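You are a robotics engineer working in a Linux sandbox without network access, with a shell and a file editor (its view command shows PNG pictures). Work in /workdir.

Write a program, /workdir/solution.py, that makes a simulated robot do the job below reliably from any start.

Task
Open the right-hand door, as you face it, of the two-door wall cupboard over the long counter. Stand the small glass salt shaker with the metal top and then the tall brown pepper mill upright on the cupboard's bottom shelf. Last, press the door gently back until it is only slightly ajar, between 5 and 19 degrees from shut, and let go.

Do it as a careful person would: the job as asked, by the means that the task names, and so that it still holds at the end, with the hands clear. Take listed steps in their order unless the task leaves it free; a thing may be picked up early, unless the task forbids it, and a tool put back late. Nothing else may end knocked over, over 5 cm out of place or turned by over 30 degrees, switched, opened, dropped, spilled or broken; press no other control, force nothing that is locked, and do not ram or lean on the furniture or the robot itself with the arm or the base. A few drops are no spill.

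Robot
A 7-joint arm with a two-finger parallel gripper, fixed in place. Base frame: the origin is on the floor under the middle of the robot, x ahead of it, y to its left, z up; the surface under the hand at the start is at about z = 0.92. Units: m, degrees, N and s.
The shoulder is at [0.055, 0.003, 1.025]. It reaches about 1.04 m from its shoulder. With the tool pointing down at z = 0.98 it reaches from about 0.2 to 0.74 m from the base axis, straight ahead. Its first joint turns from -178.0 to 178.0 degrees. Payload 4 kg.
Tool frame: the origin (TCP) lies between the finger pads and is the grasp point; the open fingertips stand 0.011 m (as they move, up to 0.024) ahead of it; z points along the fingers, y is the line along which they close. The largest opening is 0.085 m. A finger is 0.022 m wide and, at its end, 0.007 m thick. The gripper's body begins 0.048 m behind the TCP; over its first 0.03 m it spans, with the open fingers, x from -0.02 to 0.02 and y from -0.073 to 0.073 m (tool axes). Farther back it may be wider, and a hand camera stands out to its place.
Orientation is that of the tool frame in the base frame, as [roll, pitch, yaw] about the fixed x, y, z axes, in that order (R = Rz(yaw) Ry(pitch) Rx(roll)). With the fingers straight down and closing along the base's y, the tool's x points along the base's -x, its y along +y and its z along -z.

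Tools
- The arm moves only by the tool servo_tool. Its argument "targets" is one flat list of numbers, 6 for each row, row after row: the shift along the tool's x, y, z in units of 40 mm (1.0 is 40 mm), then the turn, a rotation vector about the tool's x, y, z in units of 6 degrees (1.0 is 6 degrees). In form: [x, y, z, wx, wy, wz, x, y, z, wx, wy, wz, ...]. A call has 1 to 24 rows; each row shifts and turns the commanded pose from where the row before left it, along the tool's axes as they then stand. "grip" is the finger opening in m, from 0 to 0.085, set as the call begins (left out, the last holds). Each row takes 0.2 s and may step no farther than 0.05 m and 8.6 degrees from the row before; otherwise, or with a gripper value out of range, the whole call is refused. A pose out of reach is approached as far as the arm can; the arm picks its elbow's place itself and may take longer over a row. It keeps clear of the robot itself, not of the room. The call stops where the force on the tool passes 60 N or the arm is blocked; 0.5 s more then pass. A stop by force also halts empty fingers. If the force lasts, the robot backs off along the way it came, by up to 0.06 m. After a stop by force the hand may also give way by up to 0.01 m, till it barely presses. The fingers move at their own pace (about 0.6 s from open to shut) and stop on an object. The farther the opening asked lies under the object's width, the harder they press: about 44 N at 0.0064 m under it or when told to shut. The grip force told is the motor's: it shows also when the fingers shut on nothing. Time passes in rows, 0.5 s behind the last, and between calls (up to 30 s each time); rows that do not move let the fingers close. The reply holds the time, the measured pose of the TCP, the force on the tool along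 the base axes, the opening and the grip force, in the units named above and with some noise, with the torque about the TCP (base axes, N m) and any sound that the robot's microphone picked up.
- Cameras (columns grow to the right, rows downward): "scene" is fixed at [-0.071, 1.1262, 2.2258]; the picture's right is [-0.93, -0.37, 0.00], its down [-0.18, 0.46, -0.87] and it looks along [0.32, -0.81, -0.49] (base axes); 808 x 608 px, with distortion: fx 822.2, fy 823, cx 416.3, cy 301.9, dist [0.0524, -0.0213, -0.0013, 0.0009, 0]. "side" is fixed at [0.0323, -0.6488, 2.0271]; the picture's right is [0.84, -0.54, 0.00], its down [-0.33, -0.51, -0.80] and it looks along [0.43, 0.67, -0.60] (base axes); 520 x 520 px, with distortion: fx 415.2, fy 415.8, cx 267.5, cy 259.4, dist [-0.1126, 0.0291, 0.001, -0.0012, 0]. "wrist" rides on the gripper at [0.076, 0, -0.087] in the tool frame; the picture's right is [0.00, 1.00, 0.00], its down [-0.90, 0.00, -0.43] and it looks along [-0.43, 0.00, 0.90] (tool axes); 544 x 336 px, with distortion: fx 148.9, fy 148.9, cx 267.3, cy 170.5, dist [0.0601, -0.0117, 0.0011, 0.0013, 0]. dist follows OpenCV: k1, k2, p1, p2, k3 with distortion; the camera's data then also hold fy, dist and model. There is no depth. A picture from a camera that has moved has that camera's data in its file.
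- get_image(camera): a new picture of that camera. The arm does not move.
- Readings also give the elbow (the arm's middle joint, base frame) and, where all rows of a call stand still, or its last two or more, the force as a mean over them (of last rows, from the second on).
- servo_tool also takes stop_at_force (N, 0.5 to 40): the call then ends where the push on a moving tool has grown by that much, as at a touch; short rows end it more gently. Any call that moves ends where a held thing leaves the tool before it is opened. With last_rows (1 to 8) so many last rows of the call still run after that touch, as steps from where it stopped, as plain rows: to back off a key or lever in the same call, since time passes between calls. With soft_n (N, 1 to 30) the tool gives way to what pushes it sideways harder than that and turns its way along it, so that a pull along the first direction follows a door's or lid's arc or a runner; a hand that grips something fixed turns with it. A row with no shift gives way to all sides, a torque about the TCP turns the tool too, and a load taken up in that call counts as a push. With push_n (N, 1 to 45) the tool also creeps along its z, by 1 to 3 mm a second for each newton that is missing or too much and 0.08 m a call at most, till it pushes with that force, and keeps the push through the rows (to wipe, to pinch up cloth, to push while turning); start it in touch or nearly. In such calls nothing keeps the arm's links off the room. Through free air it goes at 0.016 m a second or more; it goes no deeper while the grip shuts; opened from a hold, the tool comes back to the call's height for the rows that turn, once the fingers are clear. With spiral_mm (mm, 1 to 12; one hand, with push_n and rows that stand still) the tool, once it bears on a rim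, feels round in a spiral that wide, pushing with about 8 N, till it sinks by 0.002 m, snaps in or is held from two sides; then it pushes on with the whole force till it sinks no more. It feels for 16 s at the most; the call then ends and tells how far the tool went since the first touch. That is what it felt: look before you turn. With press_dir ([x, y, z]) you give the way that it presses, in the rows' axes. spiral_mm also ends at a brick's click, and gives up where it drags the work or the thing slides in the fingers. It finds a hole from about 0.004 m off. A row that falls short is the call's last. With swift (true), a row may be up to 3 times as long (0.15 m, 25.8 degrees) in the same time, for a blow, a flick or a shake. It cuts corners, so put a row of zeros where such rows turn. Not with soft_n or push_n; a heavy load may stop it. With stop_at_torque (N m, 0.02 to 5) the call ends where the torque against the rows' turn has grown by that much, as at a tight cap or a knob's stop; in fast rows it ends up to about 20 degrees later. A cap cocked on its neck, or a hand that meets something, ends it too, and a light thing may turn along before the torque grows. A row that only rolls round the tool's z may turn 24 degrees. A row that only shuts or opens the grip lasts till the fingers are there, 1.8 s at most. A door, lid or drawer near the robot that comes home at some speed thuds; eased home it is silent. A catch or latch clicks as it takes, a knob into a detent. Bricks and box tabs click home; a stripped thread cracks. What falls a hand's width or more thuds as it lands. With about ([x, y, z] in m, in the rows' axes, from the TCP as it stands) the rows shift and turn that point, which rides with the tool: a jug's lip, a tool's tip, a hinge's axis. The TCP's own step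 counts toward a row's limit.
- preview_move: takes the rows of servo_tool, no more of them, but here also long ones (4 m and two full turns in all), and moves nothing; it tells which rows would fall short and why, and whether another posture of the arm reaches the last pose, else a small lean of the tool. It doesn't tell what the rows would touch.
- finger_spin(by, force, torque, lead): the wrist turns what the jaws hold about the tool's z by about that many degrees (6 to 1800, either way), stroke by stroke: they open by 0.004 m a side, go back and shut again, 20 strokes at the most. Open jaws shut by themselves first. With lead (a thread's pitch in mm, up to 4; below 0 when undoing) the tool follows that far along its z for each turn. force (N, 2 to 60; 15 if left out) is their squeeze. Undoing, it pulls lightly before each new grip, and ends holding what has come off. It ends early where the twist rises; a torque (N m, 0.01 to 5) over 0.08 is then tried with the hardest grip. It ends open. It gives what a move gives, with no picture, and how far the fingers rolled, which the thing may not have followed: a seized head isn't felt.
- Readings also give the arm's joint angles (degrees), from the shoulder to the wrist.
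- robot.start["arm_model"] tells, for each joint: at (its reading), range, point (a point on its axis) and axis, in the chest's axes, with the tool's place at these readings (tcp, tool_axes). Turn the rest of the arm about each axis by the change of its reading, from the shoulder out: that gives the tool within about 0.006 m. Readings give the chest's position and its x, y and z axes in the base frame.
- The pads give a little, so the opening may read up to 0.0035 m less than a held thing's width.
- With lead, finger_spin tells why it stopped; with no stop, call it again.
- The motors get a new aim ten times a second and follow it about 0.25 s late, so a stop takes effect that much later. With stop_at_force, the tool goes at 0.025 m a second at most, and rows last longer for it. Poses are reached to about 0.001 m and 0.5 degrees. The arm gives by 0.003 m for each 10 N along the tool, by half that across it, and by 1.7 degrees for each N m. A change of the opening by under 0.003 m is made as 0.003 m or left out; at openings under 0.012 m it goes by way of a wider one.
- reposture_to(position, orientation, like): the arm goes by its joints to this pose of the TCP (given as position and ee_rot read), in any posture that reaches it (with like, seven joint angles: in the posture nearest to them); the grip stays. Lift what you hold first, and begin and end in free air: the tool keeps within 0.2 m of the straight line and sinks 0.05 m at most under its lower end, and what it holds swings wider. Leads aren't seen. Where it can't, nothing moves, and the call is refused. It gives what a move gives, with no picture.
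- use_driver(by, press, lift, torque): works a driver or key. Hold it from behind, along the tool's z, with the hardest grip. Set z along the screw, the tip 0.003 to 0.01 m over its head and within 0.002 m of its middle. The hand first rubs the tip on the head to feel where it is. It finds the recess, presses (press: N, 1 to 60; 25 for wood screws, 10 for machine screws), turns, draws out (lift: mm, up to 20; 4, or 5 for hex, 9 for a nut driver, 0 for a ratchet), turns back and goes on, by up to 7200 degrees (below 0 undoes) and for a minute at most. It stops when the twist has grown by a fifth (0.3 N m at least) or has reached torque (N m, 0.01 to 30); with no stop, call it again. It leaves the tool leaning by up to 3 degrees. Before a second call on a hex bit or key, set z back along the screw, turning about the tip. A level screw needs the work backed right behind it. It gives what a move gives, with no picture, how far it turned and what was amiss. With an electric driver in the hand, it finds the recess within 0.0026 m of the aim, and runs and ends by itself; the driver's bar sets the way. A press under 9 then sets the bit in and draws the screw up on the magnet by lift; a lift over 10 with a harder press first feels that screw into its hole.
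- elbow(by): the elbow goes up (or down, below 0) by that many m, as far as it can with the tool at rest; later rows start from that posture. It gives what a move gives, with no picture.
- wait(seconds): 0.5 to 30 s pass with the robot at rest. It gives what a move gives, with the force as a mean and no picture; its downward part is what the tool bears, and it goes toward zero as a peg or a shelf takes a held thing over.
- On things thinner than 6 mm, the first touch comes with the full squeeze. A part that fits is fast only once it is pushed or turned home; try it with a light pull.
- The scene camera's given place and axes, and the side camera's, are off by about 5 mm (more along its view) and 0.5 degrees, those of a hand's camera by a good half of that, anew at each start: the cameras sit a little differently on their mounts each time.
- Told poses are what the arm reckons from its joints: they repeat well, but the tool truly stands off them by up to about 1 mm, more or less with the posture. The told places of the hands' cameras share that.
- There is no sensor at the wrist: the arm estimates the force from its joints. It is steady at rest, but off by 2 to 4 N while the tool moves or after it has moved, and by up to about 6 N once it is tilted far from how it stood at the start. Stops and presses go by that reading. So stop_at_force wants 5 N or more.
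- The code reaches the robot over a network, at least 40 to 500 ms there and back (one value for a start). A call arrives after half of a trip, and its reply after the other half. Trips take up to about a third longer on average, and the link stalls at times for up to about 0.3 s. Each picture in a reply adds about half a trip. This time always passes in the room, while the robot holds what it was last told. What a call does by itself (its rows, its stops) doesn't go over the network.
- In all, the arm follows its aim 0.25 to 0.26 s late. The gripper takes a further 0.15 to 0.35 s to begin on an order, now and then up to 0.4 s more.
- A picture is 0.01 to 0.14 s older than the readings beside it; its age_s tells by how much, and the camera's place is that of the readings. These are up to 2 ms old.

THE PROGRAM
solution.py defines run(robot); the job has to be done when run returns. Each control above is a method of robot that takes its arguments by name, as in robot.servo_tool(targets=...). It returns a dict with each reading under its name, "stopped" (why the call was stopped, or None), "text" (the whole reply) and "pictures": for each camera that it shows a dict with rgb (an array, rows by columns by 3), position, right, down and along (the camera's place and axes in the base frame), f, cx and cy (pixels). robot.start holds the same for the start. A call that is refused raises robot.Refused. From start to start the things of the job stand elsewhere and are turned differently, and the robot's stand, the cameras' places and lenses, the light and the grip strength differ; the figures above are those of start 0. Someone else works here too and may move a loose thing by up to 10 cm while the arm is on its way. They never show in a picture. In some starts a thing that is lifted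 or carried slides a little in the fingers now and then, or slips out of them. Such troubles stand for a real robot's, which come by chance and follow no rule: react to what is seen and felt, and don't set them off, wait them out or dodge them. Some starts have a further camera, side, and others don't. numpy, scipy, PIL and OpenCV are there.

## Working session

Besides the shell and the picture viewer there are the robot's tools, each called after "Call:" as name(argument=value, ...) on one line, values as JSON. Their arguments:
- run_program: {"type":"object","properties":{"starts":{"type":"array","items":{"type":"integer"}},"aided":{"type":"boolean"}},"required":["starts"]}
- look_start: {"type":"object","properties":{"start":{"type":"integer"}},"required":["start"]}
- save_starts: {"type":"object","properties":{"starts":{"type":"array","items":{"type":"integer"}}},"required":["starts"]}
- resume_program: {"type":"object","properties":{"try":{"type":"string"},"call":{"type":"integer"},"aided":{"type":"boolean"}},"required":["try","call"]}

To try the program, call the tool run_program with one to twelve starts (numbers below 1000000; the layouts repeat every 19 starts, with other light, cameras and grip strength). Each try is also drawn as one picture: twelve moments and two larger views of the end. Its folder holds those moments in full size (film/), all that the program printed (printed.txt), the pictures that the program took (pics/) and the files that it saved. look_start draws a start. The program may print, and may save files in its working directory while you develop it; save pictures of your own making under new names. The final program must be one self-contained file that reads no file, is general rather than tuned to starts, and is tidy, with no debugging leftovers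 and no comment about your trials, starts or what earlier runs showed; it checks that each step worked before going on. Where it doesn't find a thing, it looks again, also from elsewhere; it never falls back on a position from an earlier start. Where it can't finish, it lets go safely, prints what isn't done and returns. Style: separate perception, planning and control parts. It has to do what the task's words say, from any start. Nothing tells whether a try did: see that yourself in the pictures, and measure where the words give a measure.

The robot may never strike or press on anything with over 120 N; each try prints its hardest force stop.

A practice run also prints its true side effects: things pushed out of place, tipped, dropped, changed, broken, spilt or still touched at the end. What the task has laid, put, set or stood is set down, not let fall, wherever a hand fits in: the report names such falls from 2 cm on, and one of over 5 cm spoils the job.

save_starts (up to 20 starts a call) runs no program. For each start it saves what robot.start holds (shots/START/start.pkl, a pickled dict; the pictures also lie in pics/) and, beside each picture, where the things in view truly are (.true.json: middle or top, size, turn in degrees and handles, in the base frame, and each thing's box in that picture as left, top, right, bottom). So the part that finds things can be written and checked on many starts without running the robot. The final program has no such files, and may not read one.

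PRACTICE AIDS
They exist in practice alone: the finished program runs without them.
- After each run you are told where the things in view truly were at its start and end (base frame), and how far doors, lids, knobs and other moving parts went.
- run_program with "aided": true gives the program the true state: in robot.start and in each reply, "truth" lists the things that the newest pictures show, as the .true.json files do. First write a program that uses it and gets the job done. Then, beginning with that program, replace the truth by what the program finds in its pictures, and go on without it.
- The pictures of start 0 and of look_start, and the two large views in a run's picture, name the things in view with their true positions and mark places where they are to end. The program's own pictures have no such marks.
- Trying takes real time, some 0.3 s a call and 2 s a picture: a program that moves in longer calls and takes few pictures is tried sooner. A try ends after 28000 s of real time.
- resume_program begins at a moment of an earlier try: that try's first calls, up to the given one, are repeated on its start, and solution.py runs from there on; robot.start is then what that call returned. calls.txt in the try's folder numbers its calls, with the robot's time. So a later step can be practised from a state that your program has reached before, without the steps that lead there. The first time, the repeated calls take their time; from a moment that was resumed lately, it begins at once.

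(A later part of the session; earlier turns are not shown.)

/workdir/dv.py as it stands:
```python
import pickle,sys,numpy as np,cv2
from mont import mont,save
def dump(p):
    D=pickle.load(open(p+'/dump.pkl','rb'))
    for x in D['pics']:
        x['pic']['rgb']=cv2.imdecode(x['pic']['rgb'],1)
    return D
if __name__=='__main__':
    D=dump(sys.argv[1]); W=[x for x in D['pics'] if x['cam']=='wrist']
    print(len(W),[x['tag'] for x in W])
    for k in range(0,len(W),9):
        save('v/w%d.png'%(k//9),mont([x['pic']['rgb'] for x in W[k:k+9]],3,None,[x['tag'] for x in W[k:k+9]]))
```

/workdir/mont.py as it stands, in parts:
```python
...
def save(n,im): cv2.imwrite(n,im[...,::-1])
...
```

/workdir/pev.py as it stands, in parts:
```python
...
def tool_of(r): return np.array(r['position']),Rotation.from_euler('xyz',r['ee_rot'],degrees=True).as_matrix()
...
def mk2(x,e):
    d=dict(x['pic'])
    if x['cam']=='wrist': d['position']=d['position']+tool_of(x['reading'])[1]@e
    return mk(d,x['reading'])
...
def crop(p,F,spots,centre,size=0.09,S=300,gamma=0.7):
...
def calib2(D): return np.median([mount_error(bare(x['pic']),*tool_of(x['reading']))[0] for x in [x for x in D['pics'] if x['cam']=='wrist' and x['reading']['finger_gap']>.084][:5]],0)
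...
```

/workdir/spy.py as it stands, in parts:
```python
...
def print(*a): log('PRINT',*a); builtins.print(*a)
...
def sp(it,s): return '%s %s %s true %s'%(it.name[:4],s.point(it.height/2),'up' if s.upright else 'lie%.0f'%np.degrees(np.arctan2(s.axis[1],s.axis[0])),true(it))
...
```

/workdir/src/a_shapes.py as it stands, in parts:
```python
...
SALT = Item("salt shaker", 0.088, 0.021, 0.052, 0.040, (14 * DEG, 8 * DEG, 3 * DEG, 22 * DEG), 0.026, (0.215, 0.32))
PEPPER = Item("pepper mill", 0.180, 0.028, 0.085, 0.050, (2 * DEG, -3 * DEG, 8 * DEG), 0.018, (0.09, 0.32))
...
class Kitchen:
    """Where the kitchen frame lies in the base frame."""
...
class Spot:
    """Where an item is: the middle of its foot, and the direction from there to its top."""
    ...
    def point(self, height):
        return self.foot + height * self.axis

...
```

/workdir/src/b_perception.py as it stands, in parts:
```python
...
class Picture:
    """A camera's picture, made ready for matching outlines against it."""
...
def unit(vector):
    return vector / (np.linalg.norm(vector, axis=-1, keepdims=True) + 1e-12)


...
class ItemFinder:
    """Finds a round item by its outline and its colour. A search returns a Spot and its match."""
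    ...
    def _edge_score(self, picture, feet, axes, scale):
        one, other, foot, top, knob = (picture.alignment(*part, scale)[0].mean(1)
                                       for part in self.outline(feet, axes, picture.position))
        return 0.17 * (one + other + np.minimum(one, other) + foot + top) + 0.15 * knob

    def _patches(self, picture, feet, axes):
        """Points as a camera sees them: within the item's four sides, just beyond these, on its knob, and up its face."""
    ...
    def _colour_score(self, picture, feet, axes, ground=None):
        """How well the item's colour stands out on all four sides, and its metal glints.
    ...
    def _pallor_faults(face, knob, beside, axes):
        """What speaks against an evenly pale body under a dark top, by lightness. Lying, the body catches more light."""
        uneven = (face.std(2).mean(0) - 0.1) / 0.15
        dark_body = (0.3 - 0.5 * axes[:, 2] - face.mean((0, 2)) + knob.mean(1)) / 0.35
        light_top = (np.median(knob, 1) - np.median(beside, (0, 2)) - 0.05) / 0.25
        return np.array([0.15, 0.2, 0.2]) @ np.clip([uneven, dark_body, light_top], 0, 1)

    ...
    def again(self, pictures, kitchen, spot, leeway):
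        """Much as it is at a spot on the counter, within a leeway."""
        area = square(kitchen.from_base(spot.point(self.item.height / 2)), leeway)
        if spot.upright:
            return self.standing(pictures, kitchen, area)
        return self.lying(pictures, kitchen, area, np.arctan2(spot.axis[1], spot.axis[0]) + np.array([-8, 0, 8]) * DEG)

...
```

```bash
cd /workdir; cat > s1.py <<'E'
from pev import *
D=dump('runs/016_start77'); e=calib2(D); W=[x for x in D['pics'] if x['cam']=='wrist' and x['tag'].endswith('grip_item')]
ims=[]
for x in W[:4]:
    P=mk2(x,e); K=Kitchen(*x['kitchen']); F=ItemFinder(SALT); t=np.array(x['truth']['salt shaker']['centre']); sp=Spot(np.r_[t[:2],.92])
    s,m=F.again([P],K,sp,0.03); f,a=s.foot[None],s.axis[None]
    pt=F._patches(P,f,a); (inside,si),(beside,sb),(knob,sk),(face,sf)=map(P.colour,pt)
    fa,kn,be=face[...,0],knob[...,0],beside[...,0]
    print(m,'edge',F._edge_score(P,f,a,Picture.FINE),'col',F._colour_score(P,f,a),'pal',F._pallor_faults(fa,kn,be,a),'uneven',fa.std(2).mean(0),'face',fa.mean((0,2)),'knob',kn.mean(1),np.median(kn,1),'beside',np.median(be,(0,2)),sf.all(),sk.all(),sb.mean())
    ims.append(crop(P,F,[s],s.point(.044),size=.08,S=400))
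save(np.hstack(ims),'v/a.png') if False else cv2.imwrite('v/a.png',np.hstack(ims)[...,::-1])
E
python3 s1.py; sed -n 60,200p src/b_perception.py
```

```text
0.2970509847610937 edge [0.343] col [-0.046] pal [0.] uneven [0.088] face [3.421] knob [3.614] [3.509] beside [4.867] True True 1.0
0.278374017740379 edge [0.335] col [-0.057] pal [0.002] uneven [0.092] face [3.421] knob [3.625] [3.62] beside [4.849] True True 1.0
0.2804841238967867 edge [0.34] col [-0.06] pal [0.012] uneven [0.108] face [3.498] knob [3.706] [3.606] beside [4.889] True True 1.0
0.743081726443475 edge [0.374] col [0.369] pal [0.013] uneven [0.113] face [4.668] knob [3.545] [3.4] beside [4.341] True True 1.0
        seen = (local[..., 2] > 0.01) & (values[..., -1] ** 2 > (local * local).sum(-1))
        return values[..., :-1] * seen[..., None], seen, slopes

    def colour(self, points):
        """Light, warmth and greenness at the points, and whether they are seen."""
        return self._sample(self.colours, points)[:2]

    def alignment(self, points, tangents, scale):
        """How well an edge runs through each point along its tangent, from -1 to 1, and whether it is seen."""
        edges, seen, slopes = self._sample(self.edges[scale], points)
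        local = tangents @ self.axes.T
        right, down = np.moveaxis(local[..., :2] - slopes * local[..., 2:], -1, 0)
        both = right * right + down * down + 1e-12
        return (edges[..., 0] * (right * right - down * down) + edges[..., 1] * 2 * right * down) / both, seen


def unit(vector):
    return vector / (np.linalg.norm(vector, axis=-1, keepdims=True) + 1e-12)


def lattice(*axes):
    """All combinations of the values, one to a row."""
    return np.stack(np.meshgrid(*axes, indexing="ij"), -1).reshape(-1, len(axes))


def square(point, half):
    """The ranges of x and y around a point."""
    return (point[0] - half, point[0] + half), (point[1] - half, point[1] + half)


def in_batches(score, guesses, size=2000):
    return np.concatenate([score(guesses[k:k + size]) for k in range(0, len(guesses), size)])


def peaks(guesses, scores, apart, count):
    """The best guesses, each farther than apart from the better ones in one of its values."""
    scores, kept = scores.copy(), []
    while len(kept) < count and np.isfinite(scores).any():
        kept.append(guesses[scores.argmax()])
        scores[(np.abs(guesses - kept[-1]) <= apart).all(1)] = -np.inf
    return kept


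def climb(score, guess, steps, rounds=4):
    """The best guess near the given one, and its score, by ever finer lattices."""
    offsets = lattice(*[np.unique(np.arange(-2, 3) * step) for step in steps])
    for _ in range(rounds):
        scores = score(guess + offsets)
        guess, offsets = guess + offsets[scores.argmax()], offsets / 2
    return guess, scores.max()


def search(score, guesses, apart, steps, count=5):
    """The best fit and its score: the guesses are sifted by coarse edges, the best improved by fine ones."""
    scores = in_batches(lambda batch: score(batch, Picture.COARSE), guesses)
    return max((climb(lambda batch: score(batch, Picture.FINE), guess, steps)
                for guess in peaks(guesses, scores, apart, count)), key=lambda fit: fit[1])


def strokes(*lines):
    """Points along straight lines, each given by its ends and a count, and the tangents there."""
    points = [np.linspace(first, last, count) for first, last, count in lines]
    tangents = [np.tile(unit(np.subtract(last, first)), (count, 1)) for first, last, count in lines]
    return np.concatenate(points), np.concatenate(tangents)


class CupboardFinder:
    """Finds the kitchen frame and the door's angle by the edges of the counter and the cupboard.

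    A guess is the hinge's x and y, the yaw, and a rise that makes up for the camera's error.
    """

    FRAME, SEEN_TOP = 0.071, 2.0    # width of the doors' frames; height up to which edges are used

    @classmethod
    def _door_score(cls, picture, hinges, yaws, mirrored, scale):
        """The match of a door that runs from each hinge along the y axis, turned by the yaw."""
        flip = np.array([1.0, -1.0 if mirrored else 1.0, 1.0])
        low, rail, top, inner = DOOR_BOTTOM, DOOR_BOTTOM + cls.FRAME, cls.SEEN_TOP, DOOR_WIDTH - cls.FRAME
        points, tangents = strokes(
            ((0, 0.01, low), (0, DOOR_WIDTH - 0.01, low), 16), ((0, cls.FRAME, rail), (0, inner, rail), 10),
            ((0, 0, low), (0, 0, top), 16), ((0, DOOR_WIDTH, low), (0, DOOR_WIDTH, top), 16),
            ((0, cls.FRAME, rail), (0, cls.FRAME, top), 10), ((0, inner, rail), (0, inner, top), 10))
        hinges, yaws = hinges[:, None], yaws[:, None]
        face = picture.alignment(hinges + turned(points * flip, yaws), turned(tangents * flip, yaws), scale)[0]
        return np.hstack([face, cls._bar_score(picture, hinges + turned([*HANDLE_XY, 0.0] * flip, yaws), scale)]).mean(1)

    @staticmethod
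    def _bar_score(picture, feet, scale):
        """The match of points on both flanks of a handle's bar."""
        aside = HANDLE_RADIUS * unit(np.cross(feet - picture.position, UP))
        bar = feet + np.linspace(*HANDLE_ENDS, 14)[1:-1, None] * UP
        return picture.alignment(np.hstack([bar + aside, bar - aside]), UP, scale)[0]

    @classmethod
    def _score(cls, pictures, guesses, scale):
        hinges, yaws = guesses[:, (0, 1, 3)], guesses[:, 2]
        others = hinges + turned([0.0, CUPBOARD_WIDTH, 0.0], yaws)
        return sum(cls._door_score(picture, origins, yaws, mirrored, scale) / 2
                   for picture in pictures for origins, mirrored in ((hinges, False), (others, True)))

    @staticmethod
    def _rim_score(pictures, points, inward):
        """How well the green counter's rim runs through the points."""
        total = 0.0
        for picture in pictures:
            (on, seen_on), (off, seen_off) = picture.colour(points + 0.012 * inward), picture.colour(points - 0.012 * inward)
            greener = np.clip((on[..., 2] - off[..., 2]) / 0.06, -1, 1) * (seen_on & seen_off)
            total += (greener * np.maximum(picture.alignment(points, np.cross(inward, UP), Picture.COARSE)[0], 0)).mean(1)
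        return total

    @classmethod
    def _counter_fronts(cls, pictures):
        """Lines that may be the counter's front edge: the yaw, and the distance from the base axis."""
        def score(lines):
            points = turned(vectors(lines[:, 1:], np.linspace(-0.8, 0.8, 60), COUNTER_Z), lines[:, :1])
            return cls._rim_score(pictures, points, turned([1.0, 0.0, 0.0], lines[:, :1]))
        lines = lattice(np.arange(-90, 90) * DEG, np.arange(0.05, 0.6, 0.008))
        return peaks(lines, in_batches(score, lines), (6 * DEG, 0.04), 3)

    @classmethod
    def kitchen(cls, pictures):
        """The kitchen frame, looked for everywhere, and how well it matches."""
        right, left = ((COUNTER_FRONT, y, COUNTER_Z) for y in COUNTER_ENDS)
        rim, along = strokes((np.add(left, (0.25, 0, 0)), left, 10), (left, right, 50), (right, np.add(right, (0.25, 0, 0)), 10))

        def score(guesses, scale):
            origins, yaws = guesses[:, None, (0, 1, 3)], guesses[:, 2:3]
            return (cls._score(pictures, guesses, scale)
                    + cls._rim_score(pictures, origins + turned(rim, yaws), turned(np.cross(UP, along), yaws)))
        guesses = np.vstack([lattice(distance - COUNTER_FRONT + np.arange(-3, 4) * 0.008, np.arange(-0.9, 0.5, 0.01),
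                                     yaw + np.arange(-2, 3) * DEG, [0.0])
                             for yaw, distance in cls._counter_fronts(pictures)])
        guesses[:, :2] = turned(guesses[:, :3], guesses[:, 2])[:, :2]
        guess, match = search(score, guesses, (0.015, 0.015, 5 * DEG, 1.0), (0.004, 0.004, 0.5 * DEG, 0.0))
        return Kitchen(*guess[:3]), match

    @classmethod
    def refined(cls, picture, kitchen):
        """The kitchen frame from a close look at the shut doors, and how well it matches."""
        shifts = np.arange(-6, 7) * 0.008
```

View /workdir/v/a.png

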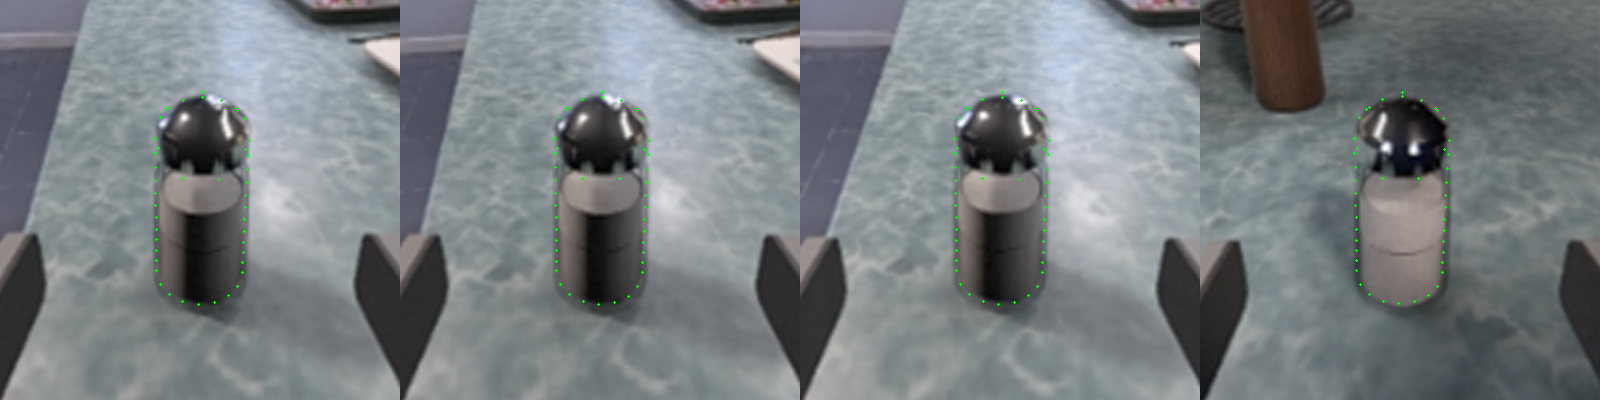

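```bash
cd /workdir; cat > s2.py <<'E'
from pev import *
import pickle
out=[]
for d in sorted(glob.glob('runs/01[0-6]*'))+sorted(glob.glob('runs/00[89]*')):
    try: D=dump(d); e=calib2(D)
    except Exception as ex: print(d,ex); continue
    W=[x for x in D['pics'] if x['cam']=='wrist' and x['tag'].endswith('grip_item')]
    for b in W:
        tcp=np.array(b['reading']['position']); 
        if not all(i.name in b['truth'] for i in (SALT,PEPPER)): continue
        it=min((SALT,PEPPER),key=lambda i:np.linalg.norm((tcp+.06*tool_of(b['reading'])[1][:,2])-b['truth'][i.name]['centre']))
        T=b['truth'][it.name]
        if (T.get('tilt') or 0)>10: continue
        P=mk2(b,e); K=Kitchen(*b['kitchen']); F=ItemFinder(it); t=np.array(T['centre']); sp=Spot(np.r_[t[:2],.92])
        s,m=F.again([P],K,sp,0.03); f,a=s.foot[None],s.axis[None]
        ed=F._edge_score(P,f,a,Picture.FINE)[0]
        riv=[]
        ax=tool_of(b['reading'])[1]; h=unit(ax[:,2]*[1,1,0])
        for off in (0.075*ax[:,1],-0.075*ax[:,1],0.09*h+.07*ax[:,1],0.09*h-.07*ax[:,1]):
            s2,m2=F.again([P],K,Spot(sp.foot+off),0.02); riv.append((m2,F._edge_score(P,s2.foot[None],s2.axis[None],Picture.FINE)[0]))
        riv=np.array(riv)
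        print(d[5:],it.name[:4],'err %.1f m %.2f edge %.2f | rival m %.2f edge %.2f'%(np.linalg.norm(s.foot[:2]-t[:2])*1000,m,ed,riv[:,0].max(),riv[:,1].max()),flush=True)
E
timeout 550 python3 s2.py > o1.txt; sort -k8 -n o1.txt | head -14; echo; sort -k6 -n o1.txt | head -12; echo; sort -k13 -n -r o1.txt | head -8; echo; sort -k15 -n -r o1.txt | head -8; wc -l o1.txt
```

```text
012_start64 salt err 58.3 m 0.00 edge 0.00 | rival m 0.05 edge 0.04
012_start64 salt err 58.3 m 0.00 edge 0.00 | rival m 0.07 edge 0.07
012_start64 salt err 58.3 m 0.00 edge 0.00 | rival m 0.10 edge 0.13
runs/008_start0 [Errno 2] No such file or directory: 'runs/008_start0/dump.pkl'
runs/008_start1 [Errno 2] No such file or directory: 'runs/008_start1/dump.pkl'
013_start70 salt err 5.9 m 0.07 edge 0.01 | rival m 0.07 edge 0.07
015_start71 salt err 12.0 m 0.43 edge 0.05 | rival m 0.35 edge 0.21
012_start73 salt err 3.7 m 0.44 edge 0.26 | rival m 0.19 edge 0.01
011_start58 salt err 3.8 m 0.53 edge 0.28 | rival m 0.13 edge 0.06
012_start81 salt err 1.5 m 0.63 edge 0.28 | rival m 0.15 edge 0.05
011_start57 salt err 1.5 m 0.42 edge 0.29 | rival m 0.03 edge 0.05
013_start70 salt err 2.4 m 0.50 edge 0.29 | rival m 0.18 edge 0.05
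011_start59 salt err 4.1 m 0.65 edge 0.30 | rival m 0.06 edge 0.03
013_start70 salt err 1.1 m 0.67 edge 0.30 | rival m 0.14 edge 0.04

012_start64 salt err 58.3 m 0.00 edge 0.00 | rival m 0.05 edge 0.04
012_start64 salt err 58.3 m 0.00 edge 0.00 | rival m 0.07 edge 0.07
012_start64 salt err 58.3 m 0.00 edge 0.00 | rival m 0.10 edge 0.13
runs/008_start0 [Errno 2] No such file or directory: 'runs/008_start0/dump.pkl'
runs/008_start1 [Errno 2] No such file or directory: 'runs/008_start1/dump.pkl'
013_start70 salt err 5.9 m 0.07 edge 0.01 | rival m 0.07 edge 0.07
016_start77 salt err 0.8 m 0.28 edge 0.34 | rival m 0.09 edge 0.07
016_start77 salt err 1.1 m 0.28 edge 0.34 | rival m 0.08 edge 0.02
016_start77 salt err 1.1 m 0.30 edge 0.34 | rival m 0.09 edge 0.08
011_start57 salt err 1.5 m 0.42 edge 0.29 | rival m 0.03 edge 0.05
015_start71 salt err 12.0 m 0.43 edge 0.05 | rival m 0.35 edge 0.21
012_start73 salt err 3.7 m 0.44 edge 0.26 | rival m 0.19 edge 0.01

runs/008_start1 [Errno 2] No such file or directory: 'runs/008_start1/dump.pkl'
runs/008_start0 [Errno 2] No such file or directory: 'runs/008_start0/dump.pkl'
016_start85 salt err 2.7 m 0.62 edge 0.33 | rival m 0.05 edge 0.06
016_start85 pepp err 13.3 m 0.73 edge 0.33 | rival m -0.10 edge 0.09
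016_start84 salt err 2.9 m 0.73 edge 0.34 | rival m 0.13 edge 0.03
016_start84 pepp err 1.9 m 0.92 edge 0.53 | rival m -0.02 edge 0.07
016_start83 salt err 1.9 m 0.75 edge 0.36 | rival m 0.17 edge 0.10
016_start83 pepp err 3.1 m 0.88 edge 0.48 | rival m -0.13 edge 0.12

runs/008_start1 [Errno 2] No such file or directory: 'runs/008_start1/dump.pkl'
runs/008_start0 [Errno 2] No such file or directory: 'runs/008_start0/dump.pkl'
016_start85 salt err 2.7 m 0.62 edge 0.33 | rival m 0.05 edge 0.06
016_start85 pepp err 13.3 m 0.73 edge 0.33 | rival m -0.10 edge 0.09
016_start84 salt err 2.9 m 0.73 edge 0.34 | rival m 0.13 edge 0.03
016_start84 pepp err 1.9 m 0.92 edge 0.53 | rival m -0.02 edge 0.07
016_start83 salt err 1.9 m 0.75 edge 0.36 | rival m 0.17 edge 0.10
016_start83 pepp err 3.1 m 0.88 edge 0.48 | rival m -0.13 edge 0.12
95 o1.txt
```

```bash
cd /workdir; cat src/c_planning.py | head -340
```

```text
# ======================================================================================
# Planning
# ======================================================================================

def box_distance(points, low, high):
    x, y, z = (np.maximum(np.maximum(low[k] - points[..., k], points[..., k] - high[k]), 0)
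               for k in range(3))
    return np.sqrt(x * x + y * y + z * z)


def rod_distance(points, start, end):
    along, offset = np.subtract(end, start), points - start
    share = np.clip((offset * along).sum(-1) / (along * along).sum(-1), 0, 1)
    return np.linalg.norm(offset - share[..., None] * along, axis=-1)


def item_distance(points, item, spot):
    offset = points - spot.foot
    along = offset @ spot.axis
    aside = np.sqrt(np.maximum((offset * offset).sum(-1) - along * along, 0))
    return np.hypot(np.maximum(aside - item.radius, 0), np.maximum(np.maximum(-along, along - item.height), 0))


class Clearance:
    """Distances of the arm, the hand and its load, all taken as balls, from their surroundings."""

    FURNITURE = (                                                       # boxes, kitchen frame
        ((COUNTER_FRONT, -0.70, 0.0), (0.4, 0.9, COUNTER_Z)),           # counter
        ((0.14, -0.90, 0.0), (0.4, 0.9, 1.22)),                         # bottles at the wall
        ((-0.50, 0.86, 0.0), (0.4, 2.0, 1.15)),                         # cooker and pans
        ((-0.20, 0.85, 1.55), (0.4, 2.0, 2.5)),                         # cooker hood
        ((0.26, -2.0, 0.0), (0.4, 2.0, 2.5)),                           # wall and its rail
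        ((-2.0, -2.0, 0.0), (0.4, -0.80, 2.5)),                         # end wall
        ((DOOR_THICKNESS, 0.0, DOOR_BOTTOM), (0.4, 0.4, SHELF_Z)),      # bottom shelf
        ((0.0, 0.0, DOOR_BOTTOM), (0.4, 0.028, 2.5)),                   # side and hinges
        ((0.03, 0.0, 1.694), (0.4, 0.4, 2.5)),                          # upper shelves
        ((0.0, 0.4, DOOR_BOTTOM), (0.4, CUPBOARD_WIDTH, 2.5)),          # left half
        ((-0.045, 0.428, 1.485), (0.0, 0.442, 1.655)))                  # left handle
    LOOSE = ((COUNTER_FRONT + 0.01, -0.9, 0.0), (0.4, 0.9, COUNTER_Z + PEPPER.height))
    DOOR = (((0.0, 0.0, DOOR_BOTTOM), (DOOR_THICKNESS, DOOR_WIDTH, DOOR_TOP)),
            ((-0.045, 0.355, 1.485), (0.0, 0.369, 1.655)))
    STAND = (((-0.05, 0.16, 0.7), (-0.05, 0.16, 1.5), 0.032),           # rods, base frame: mast
             ((-0.025, 0.125, 1.55), (-0.025, 0.195, 1.55), 0.072))    # head on the mast

    def __init__(self, room, hand, aloft=False):
        """Aloft, the space that loose things may take up on the counter is shunned as well.

        It is out of bounds while an item's place is unknown, and else counts as a little tight.
        """
        self.room = room
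        self.boxes = self.FURNITURE + (((room.clutter, -0.9, 0.0), (0.4, 0.9, 1.075)),)
        all_known = len(room.spots) + bool(hand.item) == 2
        self.loose_gap = np.inf if not aloft else 0.033 if all_known else -np.inf
        self.body = Body(hand)
        self.radii = self.body.radii

    def __call__(self, links, door=None):
        """The clearance of each ball. With door angles given, the fingers may touch the door."""
        balls, shoulder, elbow = self.body.centres(links), links[2][:, 1:2], links[2][:, 3:4]
        local = self.room.kitchen.from_base(balls)
        gaps = [box_distance(local, *box) for box in self.boxes]
        gaps += [item_distance(balls, item, spot) for item, spot in self.room.spots.items()]
        on_door = turned(local, -self.room.door if door is None else -door[:, None])
        to_door = np.minimum(*(box_distance(on_door, *box) for box in self.DOOR))
        if door is not None:
            to_door[:, Body.FINGERS] = np.inf
        to_self = np.minimum(rod_distance(balls, shoulder, elbow),
                             rod_distance(balls, shoulder, shoulder - [0.0, 0.0, 0.4])) - 0.06
        to_self[:, :8] = np.inf
        for start, end, radius in self.STAND:
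            to_self = np.minimum(to_self, rod_distance(balls, start, end) - radius)
        gaps += [to_door, np.maximum(box_distance(local, *self.LOOSE), self.loose_gap + self.radii)]
        # The arm also watches out for the robot itself, so half the margin will do there.
        return np.minimum(np.minimum.reduce(gaps) - self.radii, 2 * (to_self - self.radii))


@dataclass
class Option:
    """One way to do a manoeuvre."""
    cost: float
    choice: np.ndarray
    first: np.ndarray           # the posture at its beginning


class Manoeuvre:
    """A family of tool paths for the servo, one for each choice of values within bounds."""
    bounds = ()

    def path(self, choice):
        """The poses, with the steps along the last axis but one."""
        raise NotImplementedError

    def doors(self, choice):
        """The door's angle at each step, where the hand works the door."""
        return None

    def dislike(self, choice):
        """The cost of a choice as such."""
        return 0.0

    def stages(self, room):
        """The room and the hand at each step."""
        raise NotImplementedError


def steps_between(first, last, count):
    """count evenly spaced poses after first, up to last."""
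    share = np.arange(1, count + 1)[:, None] / count
    return first[..., None, :] + share * (last - first)[..., None, :]


class View(Manoeuvre):
    """Aim the hand's camera at a point of the kitchen frame.

    Chosen are the hand's heading and dip, and its distance from the point.
    """

    def __init__(self, room, point, headings, dips, distances):
        self.kitchen, self.point = room.kitchen, np.asarray(point, float)
        self.bounds = (headings, dips, distances)

    def path(self, choice):
        heading, dip, distance = choice[..., :1], choice[..., 1:2], choice[..., 2:3]
        return drawn_back(self.kitchen.pose(self.point, heading, dip), distance)

    def dislike(self, choice):
        low, high = np.array(self.bounds).T
        return (((2 * choice - low - high) / (high - low)) ** 2).sum(-1)

    def stages(self, room):
        return [(room, Hand())]


class Pull(Manoeuvre):
    """Take the handle, swing the door, and draw back. The hand swivels on the round bar.

    Chosen are the door's final angle, the hand's heading against the door at first and at last,
    and its dip.
    """
    GAP, RELEASE_GAP, HEIGHT, RETREAT = 0.05, 0.032, 1.55, 0.09
    PAD_MIDDLE = 0.003          # how far ahead of the TCP the bar is held
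    APPROACH, ARC = 4, 20

    def __init__(self, room, final_angles):
        self.kitchen, self.door = room.kitchen, room.door
        self.bounds = (final_angles, (-25 * DEG, 20 * DEG), (-68 * DEG, 20 * DEG), (-40 * DEG, 0.0))

    def doors(self, choice):
        share = np.r_[np.zeros(self.APPROACH), np.linspace(0, 1, self.ARC + 1), np.ones(3)]
        return self.door + share * (choice[..., :1] - self.door)

    def path(self, choice):
        door = self.doors(choice)
        share = (door - self.door) / (choice[..., :1] - self.door)
        heading = door + choice[..., 1:2] + share * (choice[..., 2:3] - choice[..., 1:2])
        poses = self.kitchen.pose(turned([*HANDLE_XY, self.HEIGHT], door), heading, choice[..., 3:4])
        back = np.r_[np.linspace(0.13, 0, self.APPROACH + 1), np.zeros(self.ARC), np.linspace(0, self.RETREAT, 4)[1:]]
        return shifted(poses, back + self.PAD_MIDDLE)

    def dislike(self, choice):
        final, first, last, dip = choice.T
        return (3.0 * (self.bounds[0][1] - final) + 12.0 * np.maximum(88 * DEG - final, 0) + 3.0 * first ** 2
                + 0.5 * (dip + 15 * DEG) ** 2 + 8.0 * np.maximum(-last - 45 * DEG, 0) ** 2)

    def stages(self, room):
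        return ([(room, Hand(self.GAP))] * (self.APPROACH + 1) + [(room, Hand(0.012))] * (self.ARC - 1)
                + [(room, Hand(self.RELEASE_GAP))] * 4)


class Press(Manoeuvre):
    """Press the door towards shut with the closed fingertips on its bottom rail, and draw back.

    Chosen are the distance from the hinge, the hand's heading against the door at first and at
    last, and its dip.
    """
    HEIGHT, STAND_OFF = 1.495, 0.07
    APPROACH, ARC = 2, 20
    bounds = ((0.22, 0.29), (-60 * DEG, 30 * DEG), (-35 * DEG, 35 * DEG), (-60 * DEG, -5 * DEG))

    def __init__(self, room, final):
        self.kitchen, self.door, self.final = room.kitchen, room.door, final

    def doors(self, choice):
        angles = np.r_[[self.door] * self.APPROACH, np.linspace(self.door, self.final, self.ARC + 1),
                       [self.final] * 2]
        return np.broadcast_to(angles, choice.shape[:-1] + angles.shape)

    def path(self, choice):
        door, dip = self.doors(choice), choice[..., 3:4]
        share = (door - self.door) / (self.final - self.door)
        slant = choice[..., 1:2] + share * (choice[..., 2:3] - choice[..., 1:2])
        tip = ((0.024 * np.cos(dip) + 0.011 * np.abs(np.sin(dip))) * np.cos(slant)
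               + 0.007 * np.abs(np.sin(slant)))
        off = self.STAND_OFF * np.r_[1.0, 0.5, np.zeros(self.ARC + 1), 0.6, 1.2]
        on_door = vectors(-tip - off, choice[..., :1], self.HEIGHT + 0.02 * np.sin(dip))
        return self.kitchen.pose(turned(on_door, door), door + slant, dip)

    def dislike(self, choice):
        radius, first, last, dip = choice.T
        return 5.0 * (0.29 - radius) + 1.0 * first ** 2 + 3.0 * last ** 2 + (dip + 25 * DEG) ** 2

    def stages(self, room):
        return [(room, Hand(0.0))] * (self.APPROACH + self.ARC + 3)


class Pick(Manoeuvre):
    """Come down to an item, grip it so that it is upright when the hand is at a given dip, and lift it.

    Chosen are the heading; how far the item is brought towards the middle of the free counter on its way up;
    the distance and the dip for the look from above that comes first; and how much lower than
    usual a steep hand stays, to pass under the door.
    """
    NEAR, GRIP = 4, 6
    HIGH_Z, LIFT = 1.16, 0.21
    STEEP_DIPS = (35 * DEG, 55 * DEG, 80 * DEG)
    RISING_DIPS = (-12 * DEG, -22 * DEG)    # these lend the arm more reach for an item that lies
    STEEP_REACH = 0.036         # how far down from an item's top a steep hand can grip it

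    def __init__(self, room, item, dip):
        self.kitchen, self.item, spot = room.kitchen, item, room.spots[item]
        drop = item.height - self.STEEP_REACH if dip in self.STEEP_DIPS else item.grip_height
        self.hand = Hand(item.grip_width, item, dip, drop)
        self.point, self.dip = spot.point(self.hand.drop), dip + np.arccos(spot.axis[2])
        self.point[2] = max(self.point[2], COUNTER_Z + 0.027)       # keeps the fingertips off the counter
        self.gap = FULL_GAP if spot.upright else min(item.grip_width + 0.03, FULL_GAP)
        self.free_behind = 0.055 if self.dip < 30 * DEG else 0.16   # so far the counter is taken to be free
        headings = (-np.pi, np.pi) if spot.upright else (np.arctan2(spot.axis[1], spot.axis[0]),) * 2
        self.inward = (COUNTER_FRONT + CLUTTER_FRONT) / 2 - 0.01 - self.kitchen.from_base(self.point)[0]
        self.bounds = (headings, sorted((0.0, self.inward)), (0.09, 0.16), 0.7 * self.dip + np.array([10, 45]) * DEG,
                       (0.0, 0.0 if self.dip < 30 * DEG else 0.1))

    def path(self, choice):
        heading, inward, distance, look, lower = (choice[..., k:k + 1] for k in range(5))
        grip = vectors(*self.point, heading, self.dip)
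        share = np.array([1.0, 0.72, 0.45, 0.2, 0.03, 0.0, 0.0])
        approach = drawn_back(grip, np.array([0.085, 0.085, 0.085, 0.08, 0.06, 0.03, 0.0]) + share * (distance - 0.085))
        approach[..., 2] += share * (self.HIGH_Z - lower - approach[..., :1, 2])
        approach[..., 4] += share * (look - self.dip)
        rise = vectors(inward * [0.0, 0.3, 0.7, 1.0, 1.0], 0.0, (self.LIFT - lower) * [0.1, 0.3, 0.5, 0.75, 1.0])
        lift = grip + vectors(*np.moveaxis(turned(rise, self.kitchen.yaw), -1, 0), 0.0, 0.0)
        return np.concatenate([approach, lift], -2)

    def dislike(self, choice):
        _, inward, distance, look, lower = choice.T
        return (12.0 * np.abs(self.inward - inward) + 60.0 * (distance - 0.13) ** 2
                + 3.0 * (look - np.mean(self.bounds[3])) ** 2 + 8.0 * lower)

    def stages(self, room):
        room = replace(room, clutter=max(room.clutter, self.kitchen.from_base(self.point)[0] + self.free_behind))
        return ([(room, Hand(self.gap))] * (self.NEAR + 1) + [(room.without(self.item), Hand(self.gap))] * 2
                + [(room.without(self.item), self.hand)] * 5)


class Place(Manoeuvre):
    """Carry the held item in over the shelf, set it down and draw back.

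    Chosen are its place in the kitchen frame, the heading, and a slight lean that lends the arm more reach.
    """
    OVER, DOWN = 5, 6
    SURFACE = SHELF_Z

    def __init__(self, room, hand):
        self.kitchen, self.hand = room.kitchen, hand
        self.gap = hand.item.grip_width + 0.02
        self.bounds = ((0.04 + hand.item.radius, 0.12), hand.item.lane, (-40 * DEG, 40 * DEG), (0.0, 6 * DEG))

    def spot(self, choice):
        return Spot(self.kitchen.to_base([choice[0], choice[1], self.SURFACE]))

    def down(self, choice):
        x, y, heading, lean = (choice[..., k:k + 1] for k in range(4))
        height = self.SURFACE + self.hand.drop + lean * self.hand.item.radius
        return shifted(self.kitchen.pose(vectors(x, y, height), heading, self.hand.dip - lean), lean * self.hand.drop)

    def path(self, choice):
        back = np.r_[np.linspace(1, 0, self.OVER + 1), 0.0, 0.25, 0.5, 0.75, 1.0]
        up = np.array([1.0, 1.0, 1.0, 1.0, 0.75, 0.5, 0.0, 0.1, 0.3, 0.6, 0.9])
        return shifted(self.down(choice), back * (choice[..., :1] + 0.07) / np.cos(choice[..., 2:3]),
                       up * self.hand.item.hover)

    def dislike(self, choice):
        x, y, heading, lean = choice.T
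        leave_room = 10.0 * (self.bounds[1][1] - y) if self.hand.item is SALT else 0.0
        from_below = 4.0 * max(-3 * DEG - self.hand.dip, 0)
        return 30.0 * np.maximum(0.10 - x, 0) + 0.5 * heading ** 2 + 25.0 * lean + leave_room + from_below

    def stages(self, room):
        return [(room, self.hand)] * (self.OVER + 1) + [(room, Hand(self.gap))] * 5


class SetDown(Place):
    """Stand the held item on the free part of the counter, and draw back and up."""
    SURFACE = COUNTER_Z

    def __init__(self, room, hand):
        super().__init__(room, hand)
        self.others = [spot.point(item.height / 2) for item, spot in room.spots.items()]
        self.bounds = ((-0.34, -0.22), (-0.2, 0.5), (-np.pi, np.pi), (0.0, 0.0))

    def path(self, choice):
        poses = drawn_back(self.down(choice), np.r_[np.zeros(self.DOWN + 1), 0.04, 0.08, 0.1, 0.1])
        poses[..., 2] += [0.15, 0.12, 0.095, 0.07, 0.045, 0.02, 0.0, 0.0, 0.0, 0.0, 0.0]
        poses[..., -2:, 2] += [0.5, 1.0] * np.maximum(Pick.HIGH_Z - poses[..., -1:, 2], 0)
        return poses

    def dislike(self, choice):
        points = self.down(choice)[:, 0, :3]
        crowding = sum(np.maximum(0.25 - np.linalg.norm(points - other, axis=1), 0) for other in self.others)
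        return 20.0 * (crowding + np.maximum(np.abs(np.linalg.norm(points[:, :2], axis=1) - 0.5) - 0.05, 0))


@dataclass
class Plan:
    """A way to a manoeuvre, and the choice made for it."""
    cost: float
    manoeuvre: Manoeuvre
    choice: np.ndarray
    legs: np.ndarray            # rows: a pose to go straight to, then a height for the elbow (or NaN)
    last: np.ndarray            # the posture at the manoeuvre's end
    origin: int = 0             # which of the given beginnings it sets out from

    @property
    def path(self):
        return self.manoeuvre.path(self.choice)


@dataclass
class Trials:
    """Many motions rehearsed side by side. One that fails gets an infinite cost."""
    q: np.ndarray
    pose: np.ndarray
    cost: np.ndarray
    origin: np.ndarray
    legs: np.ndarray            # a tuple of them for each trial
    tries: np.ndarray           # how often a search has gone on from each

    @classmethod
    def begin(cls, postures, poses, costs=0.0):
        q, poses = np.atleast_2d(postures, poses)
```

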